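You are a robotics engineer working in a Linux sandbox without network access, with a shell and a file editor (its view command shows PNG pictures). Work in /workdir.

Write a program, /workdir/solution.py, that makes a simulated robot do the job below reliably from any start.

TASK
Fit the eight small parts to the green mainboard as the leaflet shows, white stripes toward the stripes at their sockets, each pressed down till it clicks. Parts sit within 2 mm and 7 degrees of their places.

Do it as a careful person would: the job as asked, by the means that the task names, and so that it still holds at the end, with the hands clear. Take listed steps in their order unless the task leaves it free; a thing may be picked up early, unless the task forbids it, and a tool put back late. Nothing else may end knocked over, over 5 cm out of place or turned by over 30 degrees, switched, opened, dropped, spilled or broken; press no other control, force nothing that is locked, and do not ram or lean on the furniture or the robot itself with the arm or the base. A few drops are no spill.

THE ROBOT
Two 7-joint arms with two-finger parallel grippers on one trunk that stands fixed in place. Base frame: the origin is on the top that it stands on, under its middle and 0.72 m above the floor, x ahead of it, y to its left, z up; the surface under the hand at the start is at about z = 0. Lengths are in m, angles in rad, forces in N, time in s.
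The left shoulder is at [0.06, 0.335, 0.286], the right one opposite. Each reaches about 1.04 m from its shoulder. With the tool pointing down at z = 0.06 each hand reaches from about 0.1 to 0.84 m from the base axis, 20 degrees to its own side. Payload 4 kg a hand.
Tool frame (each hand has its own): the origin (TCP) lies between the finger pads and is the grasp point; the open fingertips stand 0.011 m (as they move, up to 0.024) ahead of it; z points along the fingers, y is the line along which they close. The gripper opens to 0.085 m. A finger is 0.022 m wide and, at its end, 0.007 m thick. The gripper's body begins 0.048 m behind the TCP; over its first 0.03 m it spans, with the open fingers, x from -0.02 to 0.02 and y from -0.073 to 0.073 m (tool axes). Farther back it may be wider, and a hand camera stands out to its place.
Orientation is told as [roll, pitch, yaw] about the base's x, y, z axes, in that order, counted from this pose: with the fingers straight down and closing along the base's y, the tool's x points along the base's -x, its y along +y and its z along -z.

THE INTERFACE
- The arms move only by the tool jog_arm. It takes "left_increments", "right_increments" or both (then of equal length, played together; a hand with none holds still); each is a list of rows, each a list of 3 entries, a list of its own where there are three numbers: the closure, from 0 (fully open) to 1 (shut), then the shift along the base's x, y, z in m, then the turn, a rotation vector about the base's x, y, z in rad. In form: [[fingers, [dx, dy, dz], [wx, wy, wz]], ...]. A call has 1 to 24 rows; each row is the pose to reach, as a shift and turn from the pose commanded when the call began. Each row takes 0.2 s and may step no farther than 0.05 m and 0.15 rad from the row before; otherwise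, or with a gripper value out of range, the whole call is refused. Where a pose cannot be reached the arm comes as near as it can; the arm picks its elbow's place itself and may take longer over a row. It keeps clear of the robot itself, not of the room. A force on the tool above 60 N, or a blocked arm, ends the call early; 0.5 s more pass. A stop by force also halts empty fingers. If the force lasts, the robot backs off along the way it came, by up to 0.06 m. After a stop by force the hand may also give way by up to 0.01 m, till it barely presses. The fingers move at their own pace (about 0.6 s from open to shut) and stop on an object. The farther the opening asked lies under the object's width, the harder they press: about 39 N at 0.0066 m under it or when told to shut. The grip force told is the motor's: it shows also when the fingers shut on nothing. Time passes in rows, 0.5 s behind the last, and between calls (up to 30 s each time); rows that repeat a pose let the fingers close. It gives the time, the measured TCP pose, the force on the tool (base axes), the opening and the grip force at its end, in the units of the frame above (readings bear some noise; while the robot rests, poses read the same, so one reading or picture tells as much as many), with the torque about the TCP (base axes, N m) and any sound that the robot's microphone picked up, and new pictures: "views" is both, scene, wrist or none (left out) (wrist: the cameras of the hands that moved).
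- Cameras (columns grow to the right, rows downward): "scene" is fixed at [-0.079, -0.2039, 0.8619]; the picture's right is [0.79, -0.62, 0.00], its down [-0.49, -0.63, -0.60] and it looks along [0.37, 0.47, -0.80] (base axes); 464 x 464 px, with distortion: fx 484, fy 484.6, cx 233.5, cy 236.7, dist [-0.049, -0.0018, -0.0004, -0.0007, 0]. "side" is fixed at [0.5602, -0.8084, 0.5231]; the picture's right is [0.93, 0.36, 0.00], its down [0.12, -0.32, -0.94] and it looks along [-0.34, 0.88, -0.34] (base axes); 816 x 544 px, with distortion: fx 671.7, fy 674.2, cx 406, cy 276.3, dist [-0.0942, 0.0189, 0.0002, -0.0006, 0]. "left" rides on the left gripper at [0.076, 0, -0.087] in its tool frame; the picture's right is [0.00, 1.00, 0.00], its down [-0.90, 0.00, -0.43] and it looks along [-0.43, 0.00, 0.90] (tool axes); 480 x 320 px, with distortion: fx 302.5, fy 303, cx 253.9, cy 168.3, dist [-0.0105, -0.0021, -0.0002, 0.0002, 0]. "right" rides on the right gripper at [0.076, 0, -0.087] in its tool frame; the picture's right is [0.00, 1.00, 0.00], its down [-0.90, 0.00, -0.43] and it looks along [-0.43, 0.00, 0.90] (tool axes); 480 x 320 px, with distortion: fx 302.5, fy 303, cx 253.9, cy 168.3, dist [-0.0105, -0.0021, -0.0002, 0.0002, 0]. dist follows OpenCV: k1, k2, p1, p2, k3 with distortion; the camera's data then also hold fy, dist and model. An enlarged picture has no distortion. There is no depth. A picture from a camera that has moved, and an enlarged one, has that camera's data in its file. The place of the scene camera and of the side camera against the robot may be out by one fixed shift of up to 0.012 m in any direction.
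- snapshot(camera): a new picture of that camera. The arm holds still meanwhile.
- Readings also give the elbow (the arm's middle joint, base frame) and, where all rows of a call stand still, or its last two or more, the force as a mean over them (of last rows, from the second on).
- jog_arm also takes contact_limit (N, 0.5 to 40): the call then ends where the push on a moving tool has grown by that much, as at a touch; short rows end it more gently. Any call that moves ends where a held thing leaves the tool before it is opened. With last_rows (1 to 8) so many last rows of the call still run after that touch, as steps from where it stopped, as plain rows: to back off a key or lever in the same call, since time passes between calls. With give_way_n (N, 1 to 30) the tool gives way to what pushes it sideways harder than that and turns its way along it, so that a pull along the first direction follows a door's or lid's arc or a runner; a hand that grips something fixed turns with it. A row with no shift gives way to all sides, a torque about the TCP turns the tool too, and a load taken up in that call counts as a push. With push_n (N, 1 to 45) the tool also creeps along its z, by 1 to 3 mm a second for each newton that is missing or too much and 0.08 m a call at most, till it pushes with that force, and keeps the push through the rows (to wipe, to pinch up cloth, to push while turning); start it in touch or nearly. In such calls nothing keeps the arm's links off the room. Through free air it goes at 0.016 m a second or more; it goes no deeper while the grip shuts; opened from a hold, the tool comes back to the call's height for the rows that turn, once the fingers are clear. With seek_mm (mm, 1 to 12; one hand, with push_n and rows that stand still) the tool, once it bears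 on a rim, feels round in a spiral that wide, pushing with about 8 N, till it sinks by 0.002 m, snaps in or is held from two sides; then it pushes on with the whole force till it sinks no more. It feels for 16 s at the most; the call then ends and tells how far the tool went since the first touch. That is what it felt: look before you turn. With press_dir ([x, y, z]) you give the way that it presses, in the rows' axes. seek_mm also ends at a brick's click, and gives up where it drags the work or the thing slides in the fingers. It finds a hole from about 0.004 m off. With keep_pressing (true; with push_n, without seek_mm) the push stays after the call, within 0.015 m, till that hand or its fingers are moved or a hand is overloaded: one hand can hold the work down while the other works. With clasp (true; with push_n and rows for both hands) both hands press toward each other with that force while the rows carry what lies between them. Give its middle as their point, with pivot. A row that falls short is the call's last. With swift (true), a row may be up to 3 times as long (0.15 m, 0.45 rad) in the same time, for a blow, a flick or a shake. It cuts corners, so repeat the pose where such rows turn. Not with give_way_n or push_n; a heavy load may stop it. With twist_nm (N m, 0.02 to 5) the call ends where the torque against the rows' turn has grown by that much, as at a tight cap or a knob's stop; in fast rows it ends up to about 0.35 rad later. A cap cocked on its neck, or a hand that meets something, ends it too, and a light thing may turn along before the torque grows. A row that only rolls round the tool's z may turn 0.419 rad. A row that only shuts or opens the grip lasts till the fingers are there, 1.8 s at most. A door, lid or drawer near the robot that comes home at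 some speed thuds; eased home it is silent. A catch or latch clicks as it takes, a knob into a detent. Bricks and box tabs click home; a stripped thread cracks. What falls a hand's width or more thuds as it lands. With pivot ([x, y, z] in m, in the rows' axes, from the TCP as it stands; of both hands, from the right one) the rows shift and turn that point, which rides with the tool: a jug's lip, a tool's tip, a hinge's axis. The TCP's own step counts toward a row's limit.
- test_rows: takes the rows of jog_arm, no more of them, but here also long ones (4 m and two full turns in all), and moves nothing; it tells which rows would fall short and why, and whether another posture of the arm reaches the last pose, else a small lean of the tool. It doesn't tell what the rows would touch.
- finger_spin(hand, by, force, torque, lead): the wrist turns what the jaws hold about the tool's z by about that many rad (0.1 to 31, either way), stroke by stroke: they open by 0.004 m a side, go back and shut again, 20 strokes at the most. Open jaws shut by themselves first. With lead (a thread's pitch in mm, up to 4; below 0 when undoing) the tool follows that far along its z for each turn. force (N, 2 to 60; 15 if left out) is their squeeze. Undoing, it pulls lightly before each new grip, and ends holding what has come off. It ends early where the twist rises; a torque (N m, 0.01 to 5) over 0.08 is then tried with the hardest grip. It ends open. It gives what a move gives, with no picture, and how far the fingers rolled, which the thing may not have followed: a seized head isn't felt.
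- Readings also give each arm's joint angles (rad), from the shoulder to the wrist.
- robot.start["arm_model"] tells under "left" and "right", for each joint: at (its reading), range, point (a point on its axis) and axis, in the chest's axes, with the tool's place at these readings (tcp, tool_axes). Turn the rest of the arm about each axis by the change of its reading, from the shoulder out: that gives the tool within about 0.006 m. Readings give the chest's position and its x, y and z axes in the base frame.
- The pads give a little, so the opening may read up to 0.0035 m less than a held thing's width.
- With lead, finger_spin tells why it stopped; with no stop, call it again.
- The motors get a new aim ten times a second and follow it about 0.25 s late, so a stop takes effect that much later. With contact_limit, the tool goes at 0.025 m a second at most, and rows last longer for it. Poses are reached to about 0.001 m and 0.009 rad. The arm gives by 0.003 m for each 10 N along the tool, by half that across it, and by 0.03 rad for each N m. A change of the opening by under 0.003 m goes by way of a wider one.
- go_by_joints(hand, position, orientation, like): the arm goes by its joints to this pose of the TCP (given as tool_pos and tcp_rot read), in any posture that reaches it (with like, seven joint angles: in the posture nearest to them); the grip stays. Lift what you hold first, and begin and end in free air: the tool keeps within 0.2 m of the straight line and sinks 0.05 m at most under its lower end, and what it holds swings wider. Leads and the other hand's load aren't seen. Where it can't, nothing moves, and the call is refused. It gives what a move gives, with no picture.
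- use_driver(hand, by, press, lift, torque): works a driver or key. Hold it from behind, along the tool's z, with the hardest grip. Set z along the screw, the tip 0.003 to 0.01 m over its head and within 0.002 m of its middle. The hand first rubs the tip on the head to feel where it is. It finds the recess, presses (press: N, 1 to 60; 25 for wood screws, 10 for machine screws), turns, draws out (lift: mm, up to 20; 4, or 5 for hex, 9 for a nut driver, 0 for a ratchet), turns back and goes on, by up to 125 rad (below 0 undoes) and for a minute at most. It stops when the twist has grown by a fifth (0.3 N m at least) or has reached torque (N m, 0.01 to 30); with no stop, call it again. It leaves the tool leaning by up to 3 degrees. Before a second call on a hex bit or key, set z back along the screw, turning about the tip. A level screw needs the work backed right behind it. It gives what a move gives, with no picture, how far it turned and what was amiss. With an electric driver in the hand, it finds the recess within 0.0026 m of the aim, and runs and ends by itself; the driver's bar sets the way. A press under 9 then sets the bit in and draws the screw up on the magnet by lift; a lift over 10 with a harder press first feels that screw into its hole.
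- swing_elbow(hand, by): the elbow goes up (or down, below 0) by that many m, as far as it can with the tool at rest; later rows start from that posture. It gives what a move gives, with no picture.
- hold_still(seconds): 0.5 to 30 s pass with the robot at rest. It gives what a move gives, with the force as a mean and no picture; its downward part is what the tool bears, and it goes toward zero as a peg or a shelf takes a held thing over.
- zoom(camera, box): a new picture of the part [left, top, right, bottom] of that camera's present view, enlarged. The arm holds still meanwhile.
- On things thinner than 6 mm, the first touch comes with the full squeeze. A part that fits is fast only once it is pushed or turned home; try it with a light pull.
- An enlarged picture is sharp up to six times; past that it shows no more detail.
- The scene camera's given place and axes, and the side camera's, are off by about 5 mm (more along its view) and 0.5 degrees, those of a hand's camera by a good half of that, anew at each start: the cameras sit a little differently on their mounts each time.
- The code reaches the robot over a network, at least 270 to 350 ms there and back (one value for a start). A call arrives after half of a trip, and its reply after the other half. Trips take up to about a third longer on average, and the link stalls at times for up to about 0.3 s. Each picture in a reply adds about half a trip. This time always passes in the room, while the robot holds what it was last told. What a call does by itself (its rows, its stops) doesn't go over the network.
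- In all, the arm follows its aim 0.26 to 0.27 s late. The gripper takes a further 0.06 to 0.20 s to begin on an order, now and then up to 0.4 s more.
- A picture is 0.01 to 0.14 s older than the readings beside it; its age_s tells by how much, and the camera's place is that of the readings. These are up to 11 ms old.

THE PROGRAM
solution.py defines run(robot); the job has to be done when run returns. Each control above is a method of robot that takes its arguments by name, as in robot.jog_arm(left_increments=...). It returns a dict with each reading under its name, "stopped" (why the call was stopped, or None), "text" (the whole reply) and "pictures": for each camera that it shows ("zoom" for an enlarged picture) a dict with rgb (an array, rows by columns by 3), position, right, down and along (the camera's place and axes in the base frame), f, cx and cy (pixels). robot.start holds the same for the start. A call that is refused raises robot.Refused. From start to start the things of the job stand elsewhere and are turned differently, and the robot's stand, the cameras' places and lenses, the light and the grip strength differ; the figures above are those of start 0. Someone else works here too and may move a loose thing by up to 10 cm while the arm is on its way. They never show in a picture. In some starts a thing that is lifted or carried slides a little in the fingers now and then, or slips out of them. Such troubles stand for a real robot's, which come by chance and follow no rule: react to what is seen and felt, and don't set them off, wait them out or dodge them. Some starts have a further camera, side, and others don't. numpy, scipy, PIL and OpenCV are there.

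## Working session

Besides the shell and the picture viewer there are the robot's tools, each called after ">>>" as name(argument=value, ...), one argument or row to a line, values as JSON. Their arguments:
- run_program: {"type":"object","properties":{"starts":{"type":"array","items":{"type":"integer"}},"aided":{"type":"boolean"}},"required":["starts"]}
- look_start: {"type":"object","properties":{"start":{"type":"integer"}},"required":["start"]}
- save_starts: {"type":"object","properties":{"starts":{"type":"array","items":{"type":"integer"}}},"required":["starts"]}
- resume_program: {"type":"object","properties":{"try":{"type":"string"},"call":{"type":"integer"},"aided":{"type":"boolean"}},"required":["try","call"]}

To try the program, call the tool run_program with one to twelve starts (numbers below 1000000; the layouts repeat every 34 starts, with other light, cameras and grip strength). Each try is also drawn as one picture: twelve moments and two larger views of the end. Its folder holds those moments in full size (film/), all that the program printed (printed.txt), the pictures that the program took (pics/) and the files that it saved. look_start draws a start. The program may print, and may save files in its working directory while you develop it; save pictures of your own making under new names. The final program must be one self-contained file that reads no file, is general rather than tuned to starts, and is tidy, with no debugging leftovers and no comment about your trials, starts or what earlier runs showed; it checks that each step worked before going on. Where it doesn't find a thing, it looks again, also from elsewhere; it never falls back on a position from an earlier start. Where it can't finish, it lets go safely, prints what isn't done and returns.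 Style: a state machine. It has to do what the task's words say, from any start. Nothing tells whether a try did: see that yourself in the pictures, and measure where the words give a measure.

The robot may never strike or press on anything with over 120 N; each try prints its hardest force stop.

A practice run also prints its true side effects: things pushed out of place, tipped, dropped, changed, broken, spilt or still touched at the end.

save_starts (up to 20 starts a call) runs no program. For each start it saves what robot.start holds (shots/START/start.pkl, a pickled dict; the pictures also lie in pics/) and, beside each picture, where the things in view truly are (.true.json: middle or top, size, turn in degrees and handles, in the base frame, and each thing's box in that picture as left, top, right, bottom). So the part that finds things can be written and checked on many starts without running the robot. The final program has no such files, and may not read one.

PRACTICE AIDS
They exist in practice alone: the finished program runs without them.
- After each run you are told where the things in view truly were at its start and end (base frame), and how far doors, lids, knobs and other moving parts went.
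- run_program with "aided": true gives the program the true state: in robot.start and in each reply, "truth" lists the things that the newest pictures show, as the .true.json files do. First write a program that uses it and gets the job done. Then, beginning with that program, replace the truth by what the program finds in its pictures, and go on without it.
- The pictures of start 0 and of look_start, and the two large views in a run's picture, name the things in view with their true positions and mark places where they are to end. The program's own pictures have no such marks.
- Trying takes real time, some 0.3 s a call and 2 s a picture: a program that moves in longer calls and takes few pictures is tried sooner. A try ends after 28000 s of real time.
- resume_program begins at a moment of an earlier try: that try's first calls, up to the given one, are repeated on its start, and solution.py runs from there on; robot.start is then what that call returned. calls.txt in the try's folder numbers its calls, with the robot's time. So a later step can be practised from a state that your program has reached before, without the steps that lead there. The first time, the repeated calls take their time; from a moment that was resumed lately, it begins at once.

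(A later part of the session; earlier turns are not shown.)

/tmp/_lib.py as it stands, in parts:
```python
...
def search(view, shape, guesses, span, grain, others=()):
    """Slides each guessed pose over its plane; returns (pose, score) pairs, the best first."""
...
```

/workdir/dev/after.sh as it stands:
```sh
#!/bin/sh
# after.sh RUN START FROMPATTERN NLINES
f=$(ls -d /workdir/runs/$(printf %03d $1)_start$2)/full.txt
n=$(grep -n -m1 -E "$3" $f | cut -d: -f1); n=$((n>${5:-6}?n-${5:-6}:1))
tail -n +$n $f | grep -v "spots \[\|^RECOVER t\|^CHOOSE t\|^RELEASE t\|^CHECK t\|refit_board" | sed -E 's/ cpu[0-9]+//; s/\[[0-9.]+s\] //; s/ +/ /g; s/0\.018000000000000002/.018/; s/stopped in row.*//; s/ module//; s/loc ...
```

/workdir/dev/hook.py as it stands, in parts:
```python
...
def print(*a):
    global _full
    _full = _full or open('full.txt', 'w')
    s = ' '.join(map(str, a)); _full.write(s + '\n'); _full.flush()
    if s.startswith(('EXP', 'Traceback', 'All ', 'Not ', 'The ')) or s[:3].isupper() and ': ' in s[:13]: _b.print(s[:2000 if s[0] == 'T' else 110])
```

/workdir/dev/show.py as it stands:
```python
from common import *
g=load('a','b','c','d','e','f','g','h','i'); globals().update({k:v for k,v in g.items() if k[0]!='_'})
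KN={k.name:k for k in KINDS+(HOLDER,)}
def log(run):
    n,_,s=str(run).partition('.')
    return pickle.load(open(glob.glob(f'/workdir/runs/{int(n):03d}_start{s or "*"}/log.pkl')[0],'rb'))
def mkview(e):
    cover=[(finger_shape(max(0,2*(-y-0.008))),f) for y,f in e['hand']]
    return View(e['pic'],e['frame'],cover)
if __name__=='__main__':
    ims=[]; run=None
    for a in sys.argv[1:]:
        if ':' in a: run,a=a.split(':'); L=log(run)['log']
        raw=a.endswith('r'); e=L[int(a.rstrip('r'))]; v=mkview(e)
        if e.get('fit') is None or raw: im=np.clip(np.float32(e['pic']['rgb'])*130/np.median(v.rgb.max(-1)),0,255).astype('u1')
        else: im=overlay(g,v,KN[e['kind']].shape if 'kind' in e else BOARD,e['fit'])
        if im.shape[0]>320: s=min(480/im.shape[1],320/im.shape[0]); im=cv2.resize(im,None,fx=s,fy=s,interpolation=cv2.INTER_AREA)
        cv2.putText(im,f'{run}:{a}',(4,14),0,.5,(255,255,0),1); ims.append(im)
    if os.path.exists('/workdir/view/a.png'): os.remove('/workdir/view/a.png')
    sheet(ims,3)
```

```bash
cd /workdir; cat > dev/clicks.py <<'E'
import glob,re,sys
for d in sorted(glob.glob(f'/workdir/runs/{int(sys.argv[1]):03d}_start*')):
    out=[]; st=''; t=open(d+'/full.txt').read()
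    for l in t.split('\n'):
        m=re.search(r'plan_transfer \S+ (\w\w\w)',l)
        if m: k=m[1]
        if l.startswith('INSERT t'): out.append(k)
        if l.startswith('PUSH_HOME t'): out.append('P')
        if 'push_n' in l and ('snap' in l or 'click' in l): out[-1]+='*'
    print(d.split('start')[1],' '.join(out))
E
python3 dev/clicks.py 19; dev/after.sh 19 10 "ALIGN: the hand was stopped" 50 6
```

```text
10 dri* dri* dri* pro* rel* fla* mot* pow*
11 dri* dri* dri* pro* rel* fla* mot* pow*
14 dri* dri* dri* pro* rel* fla* mot* pow*
15 dri* dri* dri* pro* rel* fla* mot* pow*
17 dri* dri* dri* pro* rel* fla* mot* pow*
21 dri* dri* dri* pro* rel* fla* mot* pow*
6 dri* dri* dri* pro* rel* fla* mot* pow*
7 dri* dri* dri* pro* rel* fla* mot* pow*
GRASP t126.3
LIFT t137.4
 held #23 d [-0.39 -0.25 0.34] rot [-0.004 0.002 0.006] a 0.63 | c [351.1 -49.4 88.3] 7] yaw -137.7 tilt 0.3 prior c [351.1 -49. 88.6]
CARRY t141.5
ALIGN t144.7
 t145.9 jog {'contact_limit': 5} err [ 0.5 0.5 61.8] rot 0.004 F [0.0, -0.6, -0.3] w 0.0 
ALIGN: the hand was stopped on its way to the socket
SURVEY t147.7
 part #25 driver at [375. 33. 13.] [0.0] -> c [376.6 28.6 7.6] .1] yaw -109.1 tilt 92.9 a 0.57
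 plan_transfer driver right socket 0 cost 0.5 (0, 0, 1) tilt 0/0 tip [ 0. 1.2 11.7] goal [231.6 110.6 19.4] yaw -90.5 tilt 0.3
REACH t152.2
 part #26 driver at [223. 309. 12.] [0.0] -> c [222.5 309. 11.5] -0. ] yaw 144.0 tilt 0.0 a 0.60
GRASP t167.6
LIFT t183.1
 held #28 d [-0.68 -0.27 -0.24] rot [-0.003 0.005 0.004] a 0.57 | c [223.1 308.8 88.6] . ] yaw 143.9 tilt 0.5 prior c [222.4 308.5 88.3]
CARRY t187.3
ALIGN t202.8
 held #29 d [-0.07 0.01 -0.07] rot [ 0.002 -0.021 0.001] a 0.55 | c [231.4 110.7 44.2] .7] yaw -90.4 tilt 0.7 prior c [231.4 110.7 44.2]
INSERT t208.0
 t211.9 jog {'push_n': 25, 'seek_mm': 3} err [ 0.3 0.5 -8.9] rot 0.014 F [0.4, -1.1, 1.7] w 0.0139 snap [0.0, 0.0003, -0.0049] 
 seated? #30 [-0.5 -0.7 0.8] [-0.008 -0.002 0.002] a 0.66
 plan_transfer driver right socket 2 cost 1.1 (1, 0, 1) tilt 0/0 tip [-4.6 1.6 14.2] goal [230.9 34.6 19.4] yaw -90.5 tilt 0.3
REACH t216.2
 part #31 driver at [102. 34. 12.] [0.0] -> c [101.6 32.6 11.6] 0. ] yaw -171.4 tilt 0.0 a 0.65
GRASP t221.4
LIFT t232.7
 held #33 d [-0.25 0.02 -0.31] rot [0.009 0.005 0.005] a 0.52 | c [101.3 31.8 88.8] 2] yaw -171.7 tilt 0.6 prior c [101.5 31.9 88.4]
CARRY t236.7
ALIGN t243.5
 held #34 d [ 0.01 -0.07 0.14] rot [0.003 0.009 0.003] a 0.65 | c [230.3 34.8 43.3] .8] yaw -90.6 tilt 0.7 prior c [230.3 34.8 43.5]
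INSERT t248.6
 t257.0 jog {'push_n': 25, 'seek_mm': 3} err [ 0.1 -0.4 -8.8] rot 0.011 F [0.6, 1.2, 0.1] w 0.014 snap [-0.0003, -0.0004, -0.0045] 
 seated? #35 [ 0.1 -0.6 0.5] [0.004 0.001 0.006] a 0.72
 plan_transfer driver right socket None cost 0.1 (315, (0, 0)) tilt 0/0 tip [-7.9 0.9 12. ] goal [332.8 17.7 8.1] yaw -109.1 tilt 92.9
REACH t260.8
 part #36 driver at [377. 29. 8.] [0.0] -> c [376.3 29.3 7.6] .2] yaw -108.8 tilt 92.9 a 0.53
SLIDE t268.9
 t278.9 jog {'contact_limit': 2} err [-0. -0.7 3.7] rot 0.003 F [-0.7, 0.7, 0.6] w 0.0001 
 t282.5 jog {'push_n': 4} err [ 1. 1. -0.1] rot 0.004 F [0.8, -0.4, 2.9] w 0.0001 
REFIND t284.8
 part #38 driver at [337. 29. 8.] [0.0] -> c [336.6 30.7 7.6] .1] yaw -107.8 tilt 92.9 a 0.51
 plan_transfer driver right socket None cost 6.0 (1, 300, -1) tilt 33/44 tip [ 0.9 1.6 20.9] goal [203.8 -95.4 1.8] yaw -90.5 tilt 15.6
REACH t284.8
 part #39 driver at [337. 31. 8.] [0.0] -> c [336.5 30.2 7.6] .1] yaw -107.9 tilt 92.9 a 0.60
 part #41 motor connector at [124. -21. 11.] [0.0] -> c [128.2 -17.5 10.5] 0. ] yaw -161.8 tilt 0.0 a 0.61
GRASP t300.8
LIFT t317.4
 held #42 d [0.01 0.11 0.85] rot [-0.003 0.079 0.006] a 0.49 | c [343.4 48.7 77.2] .8] yaw 61.4 tilt 88.4 prior c [343.4 49.2 77.9]
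CARRY t321.7
SET_DOWN t333.8
```

```bash
cd /workdir; dev/after.sh 19 10 "no free route" 26 7;  echo; dev/after.sh 19 11 "induced drop" 42 0
```

```text
 part #53 driver at [193. 76. 29.] [.018, 0.026] -> c [192.8 75.6 29. ] 9] yaw -142.9 tilt 109.6 a 0.56
 part #55 motor connector at [126. -20. 11.] [0.0] -> c [125.4 -20.4 10.5] 0. ] yaw -162.2 tilt 0.0 a 0.57
GRASP t454.6
LIFT t481.6
 held #56 d [ 0.09 -0.33 -1.06] rot [ 0.012 0.006 -0.024] a 0.60 | c [208.1 93.9 99.6] yaw -144.7 tilt 108.7 prior c [208. 93.2 98.7]
CARRY t485.8
CARRY: there is no free route
SET_DOWN t499.1
 t505.1 jog {'contact_limit': 2} err [-0.2 0.1 4.2] rot 0.004 F [0.0, -0.2, -0.2] w 0.0221 
REFIND t509.0
 part #57 driver at [232. 230. 8.] [0.0] -> c [232.3 229.3 7.6] .2] yaw -136.9 tilt 92.9 a 0.70
 plan_transfer driver left socket None cost 7.2 (1, 310, -1) tilt 43/34 tip [0.3 0. 4.8] goal [203.5 -95.2 1.8] yaw 179.5 tilt 15.7
CALIBRATE t509.0
 t532.1 joints {} err [-0.2 -0. 0.1] rot 0.004 F [0.1, 0.0, 0.0] w 0.0258 [ 0.28 -0.01 0.29 0.01 -0. 0. 0. ]
 calibrate_mount mount [ 2.9 -0.5 -1.9] [ 1.4 -0.3 0.2] board [204.9 55. -0.5] yaw -90.1 tilt 0.2 scatter [1. 1. 0.9 0.7]
 plan_transfer driver left socket None cost 5.6 (1, 310, -1) tilt 43/34 tip [0.3 0. 4.8] goal [204.5 -95.2 1.8] yaw -135.1 tilt 15.7
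REACH t566.3
 part #62 driver at [232. 229. 8.] [0.0] -> c [232.7 230. 7.5] .1] yaw -136.8 tilt 92.9 a 0.59
 part #64 relay at [ 216. -192. 17.] [0.0] -> c [ 217. -191.9 16.6] 0. ] yaw -63.0 tilt 0.0 a 0.33
 part #65 fuse holder at [ 216. -192. 17.] [0.0] -> c [ 192.4 -305. 6.5] 0. ] yaw -116.5 tilt 0.0 a 0.15
 part #66 motor connector at [125. -20. 11.] [0.0] -> c [126.2 -20. 10.5] 0. ] yaw -161.7 tilt 0.0 a 0.52
 part #67 relay at [171. 199. 12.] [0.0] -> c [192.5 211.9 16.5] 0. ] yaw 130.8 tilt 0.0 a 0.07
 part #68 relay at [169. 221. 12.] [0.0] -> c [208.1 232.4 16.5] 0. ] yaw 87.0 tilt 0.0 a 0.07
GRASP t581.7
 t599.0 jog {'contact_limit': 3} err [0.5 0.3 1. ] rot 0.005 F [-0.5, -0.2, 0.2] w 0.031 
LIFT t600.8

CARRY: induced drop
SURVEY t337.5
 part #47 relay at [204. -21. 11.] [.018, 0.026] -> c [225.4 -15. 43.2] 26.6] yaw -90.4 tilt 1.7 a 0.14
 part #48 relay at [255. 63. 11.] [.018, 0.026] -> c None a 0.00
 part #49 relay at [158. -21. 11.] [.018, 0.026] -> c [151.6 -8.3 34. ] 2.2] yaw -11.3 tilt 83.8 a 0.10
 part #50 relay at [159. 37. 11.] [.018, 0.026] -> c [147.9 8.2 33.3] 9. ] yaw 175.7 tilt 75.1 a 0.22
 part #51 relay at [226. -23. 11.] [.018, 0.026] -> c [229.9 -35.6 34.5] . ] yaw 179.5 tilt 176.7 a 0.14
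 part #52 relay at [182. -21. 11.] [.018, 0.026] -> c None a 0.00
 part #54 relay at [250. -19. 11.] [.018, 0.026] -> c [250.3 -20.1 43. ] 26.5] yaw -0.2 tilt 1.4 a 0.22
 part #55 relay at [252. 3. 11.] [.018, 0.026] -> c [251.9 -10.7 35.4] 5.5] yaw -90.4 tilt 90.3 a 0.11
 part #56 relay at [156. 13. 11.] [.018, 0.026] -> c [183.3 -5.7 45.4] .8] yaw -91.4 tilt 159.2 a 0.14
 part #58 relay at [ 408. -273. 11.] [0.0] -> c [ 400.3 -270.6 12. ] 2. ] yaw 171.6 tilt 90.0 a 0.53
 part #59 fuse holder at [ 408. -273. 11.] [0.0] -> c [ 406.6 -273.1 6.5] 0. ] yaw -146.2 tilt 0.0 a 0.23
 plan_transfer relay right socket None cost 12.0 (1, 230, 1) tilt 40/40 tip [-0.7 0. 5.6] goal [ 215.1 -106.8 12. ] yaw 3.5 tilt 90.0
REACH t452.8
 part #60 relay at [ 400. -271. 12.] [0.0] -> c [ 401. -268.9 12. ] 12. ] yaw 23.0 tilt 90.0 a 0.64
 part #61 fuse holder at [ 400. -271. 12.] [0.0] -> c [ 407.9 -265.1 6.5] -0. ] yaw 179.9 tilt 0.0 a 0.14
 part #63 relay at [ 401. -269. 12.] [0.0] -> c [ 401. -268.9 11.9] 11.9] yaw 15.7 tilt 90.0 a 0.62
 part #64 fuse holder at [ 401. -269. 12.] [0.0] -> c [ 398.2 -262. 6.5] -0. ] yaw 118.8 tilt 0.0 a 0.16
 plan_transfer relay right socket None cost 11.5 (1, 230, 1) tilt 40/40 tip [-0.7 0. 5.6] goal [ 215.1 -106.8 12. ] yaw -153.6 tilt 90.0
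REACH t480.9
 part #65 relay at [ 401. -269. 12.] [0.0] -> c [ 401.1 -269. 11.9] 11.9] yaw 17.9 tilt 90.0 a 0.61
 part #66 fuse holder at [ 401. -269. 12.] [0.0] -> c [ 398.1 -262.1 6.5] -0. ] yaw -60.8 tilt 0.0 a 0.17
 part #68 relay at [ 401. -269. 12.] [0.0] -> c [ 401.1 -269.1 11.9] 11.9] yaw 18.2 tilt 90.0 a 0.61
 part #69 fuse holder at [ 401. -269. 12.] [0.0] -> c [ 398.1 -262.1 6.5] -0. ] yaw 119.3 tilt 0.0 a 0.17
 plan_transfer relay right socket None cost 11.6 (1, 230, 1) tilt 40/40 tip [-0.7 0. 5.6] goal [ 215.1 -106.8 12. ] yaw -151.3 tilt 90.0
REACH t498.5
 part #70 relay at [ 401. -269. 12.] [0.0] -> c [ 401.3 -269.1 11.8] 11.8] yaw 17.3 tilt 90.0 a 0.61
 part #71 fuse holder at [ 401. -269. 12.] [0.0] -> c [ 398.3 -262.1 6.5] -0. ] yaw 118.8 tilt 0.0 a 0.17
 part #73 relay at [ 401. -269. 12.] [0.0] -> c [ 401.3 -269.2 11.8] 11.8] yaw 18.3 tilt 90.0 a 0.62
 part #74 fuse holder at [ 401. -269. 12.] [0.0] -> c [ 398.3 -262.1 6.5] -0. ] yaw -60.7 tilt 0.0 a 0.17
 plan_transfer relay right socket None cost 11.6 (1, 230, 1) tilt 40/40 tip [-0.7 0. 5.6] goal [ 215.1 -106.8 12. ] yaw -151.1 tilt 90.0
REACH t515.8
 part #75 relay at [ 401. -269. 12.] [0.0] -> c [ 401.3 -269.1 11.8] 11.8] yaw 17.7 tilt 90.0 a 0.64
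 part #76 fuse holder at [ 401. -269. 12.] [0.0] -> c [ 398.3 -262. 6.5] -0. ] yaw -60.4 tilt 0.0 a 0.16
 part #78 relay at [ 401. -269. 12.] [0.0] -> c [ 401.3 -269.2 11.8] 11.8] yaw 17.0 tilt 90.0 a 0.62
 part #79 fuse holder at [ 401. -269. 12.] [0.0] -> c [ 398.3 -262.1 6.5] -0. ] yaw -60.8 tilt 0.0 a 0.17
 plan_transfer relay right socket None cost 11.7 (1, 230, 1) tilt 40/40 tip [-0.7 0. 5.6] goal [ 215.1 -106.8 12. ] yaw -152.4 tilt 90.0
REACH t532.5
 part #80 relay at [ 401. -269. 12.] [0.0] -> c [ 401.3 -269.2 11.7] 11.7] yaw 16.0 tilt 90.0 a 0.65
 part #81 fuse holder at [ 401. -269. 12.] [0.0] -> c [ 398.3 -262.3 6.5] -0. ] yaw -61.3 tilt 0.0 a 0.16
 part #83 relay at [ 401. -269. 12.] [0.0] -> c [ 401.4 -269.3 11.7] 11.7] yaw 15.5 tilt 90.0 a 0.63
```

```bash
cd /workdir; export OMP_NUM_THREADS=1; dev/after.sh 19 11 "induced drop" 400 0 | tail -n +43 | grep -v "fuse holder\|^REACH t" | awk '{k=$1 $3 $4 $5 $6 $7 $8; if (k!=p && k!=q) print; q=p; p=k}' | cut -c1-150 | head -48; python3 dev/show.py 19.11:58 60 62r
```

```text
 plan_transfer relay right socket None cost 11.7 (1, 230, 1) tilt 40/40 tip [-0.7 0. 5.6] goal [ 215.1 -106.8 12. ] yaw -153.9 tilt 90.0
 part #85 relay at [ 401. -269. 12.] [0.0] -> c [ 401.4 -269.2 11.7] 11.7] yaw 15.1 tilt 90.0 a 0.65
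 plan_transfer relay right socket None cost 11.7 (1, 230, 1) tilt 40/40 tip [-0.7 0. 5.6] goal [ 215.1 -106.8 12. ] yaw -154.4 tilt 90.0
 plan_transfer relay right socket None cost 11.7 (1, 230, 1) tilt 40/40 tip [-0.7 0. 5.6] goal [ 215.1 -106.8 12. ] yaw -156.6 tilt 90.0
 plan_transfer relay right socket None cost 11.7 (1, 230, 1) tilt 40/40 tip [-0.7 0. 5.6] goal [ 215.1 -106.8 12. ] yaw -158.8 tilt 89.9
 plan_transfer relay right socket None cost 11.7 (1, 230, 1) tilt 40/40 tip [-0.7 0. 5.6] goal [ 215.1 -106.8 12. ] yaw -159.6 tilt 89.9
 plan_transfer relay right socket None cost 11.7 (1, 230, 1) tilt 40/40 tip [-0.7 0. 5.6] goal [ 215.1 -106.8 12. ] yaw -161.0 tilt 89.9
 plan_transfer relay right socket None cost 11.7 (1, 230, 1) tilt 40/40 tip [-0.7 0. 5.6] goal [ 215.1 -106.8 12. ] yaw -161.7 tilt 89.9
 plan_transfer relay right socket None cost 11.7 (1, 230, 1) tilt 40/40 tip [-0.7 0. 5.6] goal [ 215.1 -106.8 12. ] yaw -162.9 tilt 89.9
 part #123 relay at [ 402. -269. 12.] [0.0] -> c [ 401.5 -269.3 11.6] 11.6] yaw 5.7 tilt 89.9 a 0.64
 plan_transfer relay right socket None cost 11.7 (1, 230, 1) tilt 40/40 tip [-0.7 0. 5.6] goal [ 215.1 -106.8 12. ] yaw -163.8 tilt 89.9
 part #125 relay at [ 401. -269. 12.] [0.0] -> c [ 401.4 -269.3 11.6] 11.6] yaw 5.6 tilt 89.9 a 0.64
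 plan_transfer relay right socket None cost 11.7 (1, 230, 1) tilt 40/40 tip [-0.7 0. 5.6] goal [ 215.2 -106.8 12. ] yaw -164.3 tilt 89.9
 part #130 relay at [ 402. -269. 12.] [0.0] -> c [ 401.7 -269.3 11.6] 11.6] yaw 4.8 tilt 89.9 a 0.65
 plan_transfer relay right socket None cost 11.7 (1, 230, 1) tilt 40/40 tip [-0.7 0. 5.6] goal [ 215.2 -106.8 12. ] yaw -165.0 tilt 89.9
 plan_transfer relay right socket None cost 11.7 (1, 230, 1) tilt 40/40 tip [-0.7 0. 5.6] goal [ 215.2 -106.8 12. ] yaw -165.8 tilt 89.8
 plan_transfer relay right socket None cost 11.7 (1, 230, 1) tilt 40/40 tip [-0.7 0. 5.6] goal [ 215.2 -106.8 12. ] yaw -166.4 tilt 89.8
 plan_transfer relay right socket None cost 11.7 (1, 230, 1) tilt 40/40 tip [-0.7 0. 5.6] goal [ 215.2 -106.8 12. ] yaw -167.3 tilt 89.8
CALIBRATE t807.1
 calibrate_mount mount [1.2 1.8 2.3] [ 2.9 0.2 -0.5] board [205.2 54.8 -0.4] yaw -90.0 tilt 0.1 scatter [0.9 0.7 0.7 0.8]
 leaflet [488. -26. 135.] [419.2 -29. 2.8] yaw -85.6 tilt 62.7 a 0.35
SURVEY t865.3
 part #162 power connector at [323. 159. 12.] [0.0] -> c [326.9 161.1 10.5] -0. ] yaw 34.5 tilt 0.0 a 0.69
 part #164 motor connector at [ 71. 127. 12.] [0.0] -> c [ 70.7 123.2 10.5] -0. ] yaw -51.4 tilt 0.0 a 0.61
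 part #165 relay at [159. -23. 12.] [.018, 0.026] -> c [166.8 4.9 38.2] 7.7] yaw 116.6 tilt 88.6 a 0.26
 part #166 relay at [159. 85. 12.] [.018, 0.026] -> c [187.2 68.9 42.9] 7.1] yaw -90.6 tilt 17.2 a 0.23
 part #167 relay at [203. -23. 12.] [.018, 0.026] -> c [199.9 1.9 36.2] 20.8] yaw 89.9 tilt 21.3 a 0.23
 part #169 flat fuse at [281. 307. 12.] [0.0] -> c [282.2 310.8 2.1] 1.7] yaw 55.3 tilt 87.1 a 0.67
 part #170 relay at [165. 201. 12.] [0.0] -> c [170.9 209.3 13. ] 3. ] yaw 180.0 tilt 90.0 a 0.42
 part #173 relay at [211. -1. 12.] [.018, 0.026] -> c [230.7 -11.1 43.5] 27. ] yaw 130.7 tilt 2.5 a 0.12
 part #174 relay at [159. -1. 12.] [.018, 0.026] -> c [153.6 -3.3 36.4] .6] yaw -152.9 tilt 17.1 a 0.12
 part #175 relay at [219. 41. 12.] [.018, 0.026] -> c [232. 33.7 36.3] 7.2] yaw 179.2 tilt 93.2 a 0.35
 plan_transfer relay right socket None cost 0.1 (90, (0, 0)) tilt 0/0 tip [12.7 0.1 19.6] goal [288.5 32.2 37.2] yaw 179.2 tilt 93.2
 part #176 relay at [232. 34. 36.] [.018, 0.026] -> c None a 0.00
 part #178 relay at [157. -19. 12.] [.018, 0.026] -> c [180.3 -13.6 42. ] 41.3] yaw -1.1 tilt 87.5 a 0.15
 part #179 relay at [207. -21. 12.] [.018, 0.026] -> c [196.3 -17.9 33.7] 33.9] yaw 39.5 tilt 90.7 a 0.21
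 part #180 relay at [255. 61. 12.] [.018, 0.026] -> c None a 0.00
 part #181 relay at [179. -21. 12.] [.018, 0.026] -> c [196.7 -16.8 36. ] 36.5] yaw 90.1 tilt 91.9 a 0.32
REACH: the relay is no longer where it was
 plan_transfer relay right socket None cost 4.1 (0, 310, 1) tilt 42/35 tip [ 0. -3.7 19.3] goal [204.8 -95.5 2.8] yaw -44.9 tilt 15.3
 part #182 relay at [197. -17. 36.] [.018, 0.026] -> c [201.8 -14.6 37.2] 21.8] yaw -1.4 tilt 22.0 a 0.20
 part #184 relay at [253. -9. 12.] [.018, 0.026] -> c [254.4 -17.3 35.4] 19.9] yaw 2.4 tilt 19.6 a 0.14
 part #185 relay at [159. -21. 12.] [.018, 0.026] -> c [191. -11.2 38.4] .8] yaw -134.2 tilt 81.0 a 0.14
 part #186 relay at [209. 47. 12.] [.018, 0.026] -> c [232.2 19.4 43.9] 8.5] yaw -13.8 tilt 21.3 a 0.22
 part #187 relay at [181. -21. 12.] [.018, 0.026] -> c [198. -12.6 35.4] 6. ] yaw -99.4 tilt 92.2 a 0.12
 part #188 relay at [203. -21. 12.] [.018, 0.026] -> c [196.5 -6.2 35.1] .1] yaw 137.2 tilt 103.9 a 0.17
 part #189 relay at [159. 13. 12.] [.018, 0.026] -> c [189.1 1.5 38. ] 6.8] yaw -93.0 tilt 85.6 a 0.18
REACH: the relay is no longer where it was
```

View /workdir/view/a.png

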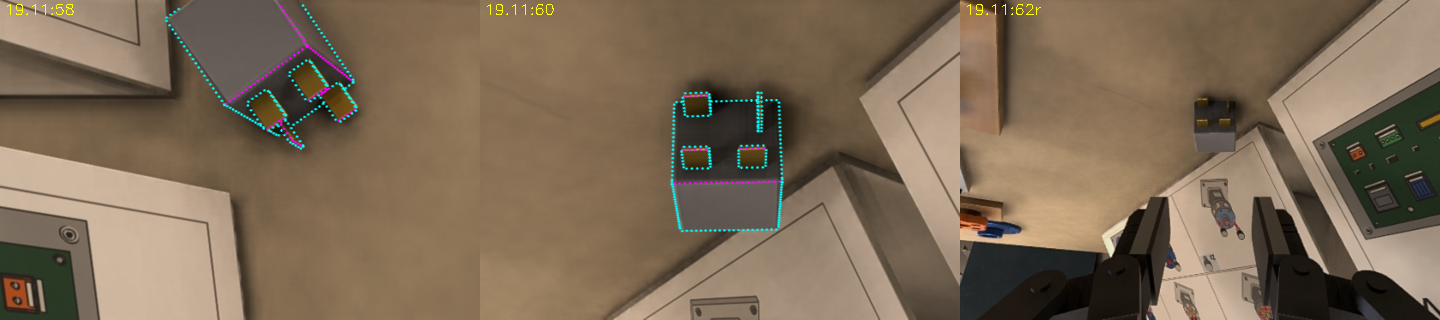

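```bash
cd /workdir && ls src dev runs && wc -l src/* && cat dev/build.sh && cat dev/stress.sh
```

```text
dev:
after.sh
armchk.py
armchk2.py
board.pkl
brief.sh
build.sh
cal0.py
cal1.py
cal2.py
cal3.py
clicks.py
col1.py
col2.py
col3.py
common.py
drops.py
drops2.py
ds0.py
ds1.py
ds2.py
ds3.py
ds4.py
ed.py
ex_base.py
ex_kin.py
exp.sh
exp_drop.py
exp_fuse.py
exp_slide.py
explore8.py
find0.py
find1.py
find2.py
fing.py
fitboard.py
fitboard2.py
fitmodel.py
fitparts.py
fuse1.py
fz.py
hard0.py
held0.py
held1.py
hook.py
k0.py
k1.py
lay.py
lay2.py
leaf0.py
mo.py
mont.py
mount006.pkl
parts1.py
plan0.py
r2.py
rec0.py
rec1.py
rec2.py
rect.py
room.py
sh1.py
show.py
stress.sh
t1.py
t10.py
t11.py
t2.py
t3.py
t4.py
t5.py
t6.py
t7.py
t8.py
t9.py
truth.py

runs:
003_start4
004_start4
005_start0
006_start0
007_start4
008_start4
009_start4
010_start1
010_start22
010_start4
010_start9
011_start1
011_start16
011_start18
011_start2
011_start23
011_start28
011_start33
011_start5
012_start4
012_start9
013_start22
014_start22
014_start28
015_start12
015_start19
015_start20
015_start24
015_start3
015_start31
016_start40
016_start41
016_start42
016_start44
016_start45
016_start47
016_start48
016_start49
016_start51
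016_start55
016_start59
016_start60
017_start47
017_start50
017_start55
017_start59
018_start27
018_start29
018_start30
018_start32
018_start5
018_start8
019_start10
019_start11
019_start14
019_start15
019_start17
019_start21
019_start6
019_start7

src:
a_head.py
b_shape.py
c_models.py
d_view.py
e_search.py
f_find.py
g_arm.py
h_plan.py
i_rig.py
j_job.py
    84 src/a_head.py
    81 src/b_shape.py
   101 src/c_models.py
   185 src/d_view.py
    35 src/e_search.py
   300 src/f_find.py
   179 src/g_arm.py
   518 src/h_plan.py
   151 src/i_rig.py
   583 src/j_job.py
  2217 total
#!/bin/sh
cd /workdir; cat src/*.py > solution.py
[ "$1" = final ] || cat dev/hook.py >> solution.py
[ -n "$2" ] && echo "$2" >> solution.py
python3 -c "import solution"; rm -rf __pycache__
#!/bin/sh
cd /workdir; cat src/*.py dev/hook.py dev/exp_drop.py > solution.py
echo "_SALT = ${1:-0}; _P = dict(dri=0.25, pro=0.5, rel=0.5, fla=0.5, mot=0.5, pow=0.5); $2" >> solution.py
python3 -c "import solution"; rm -rf __pycache__
```

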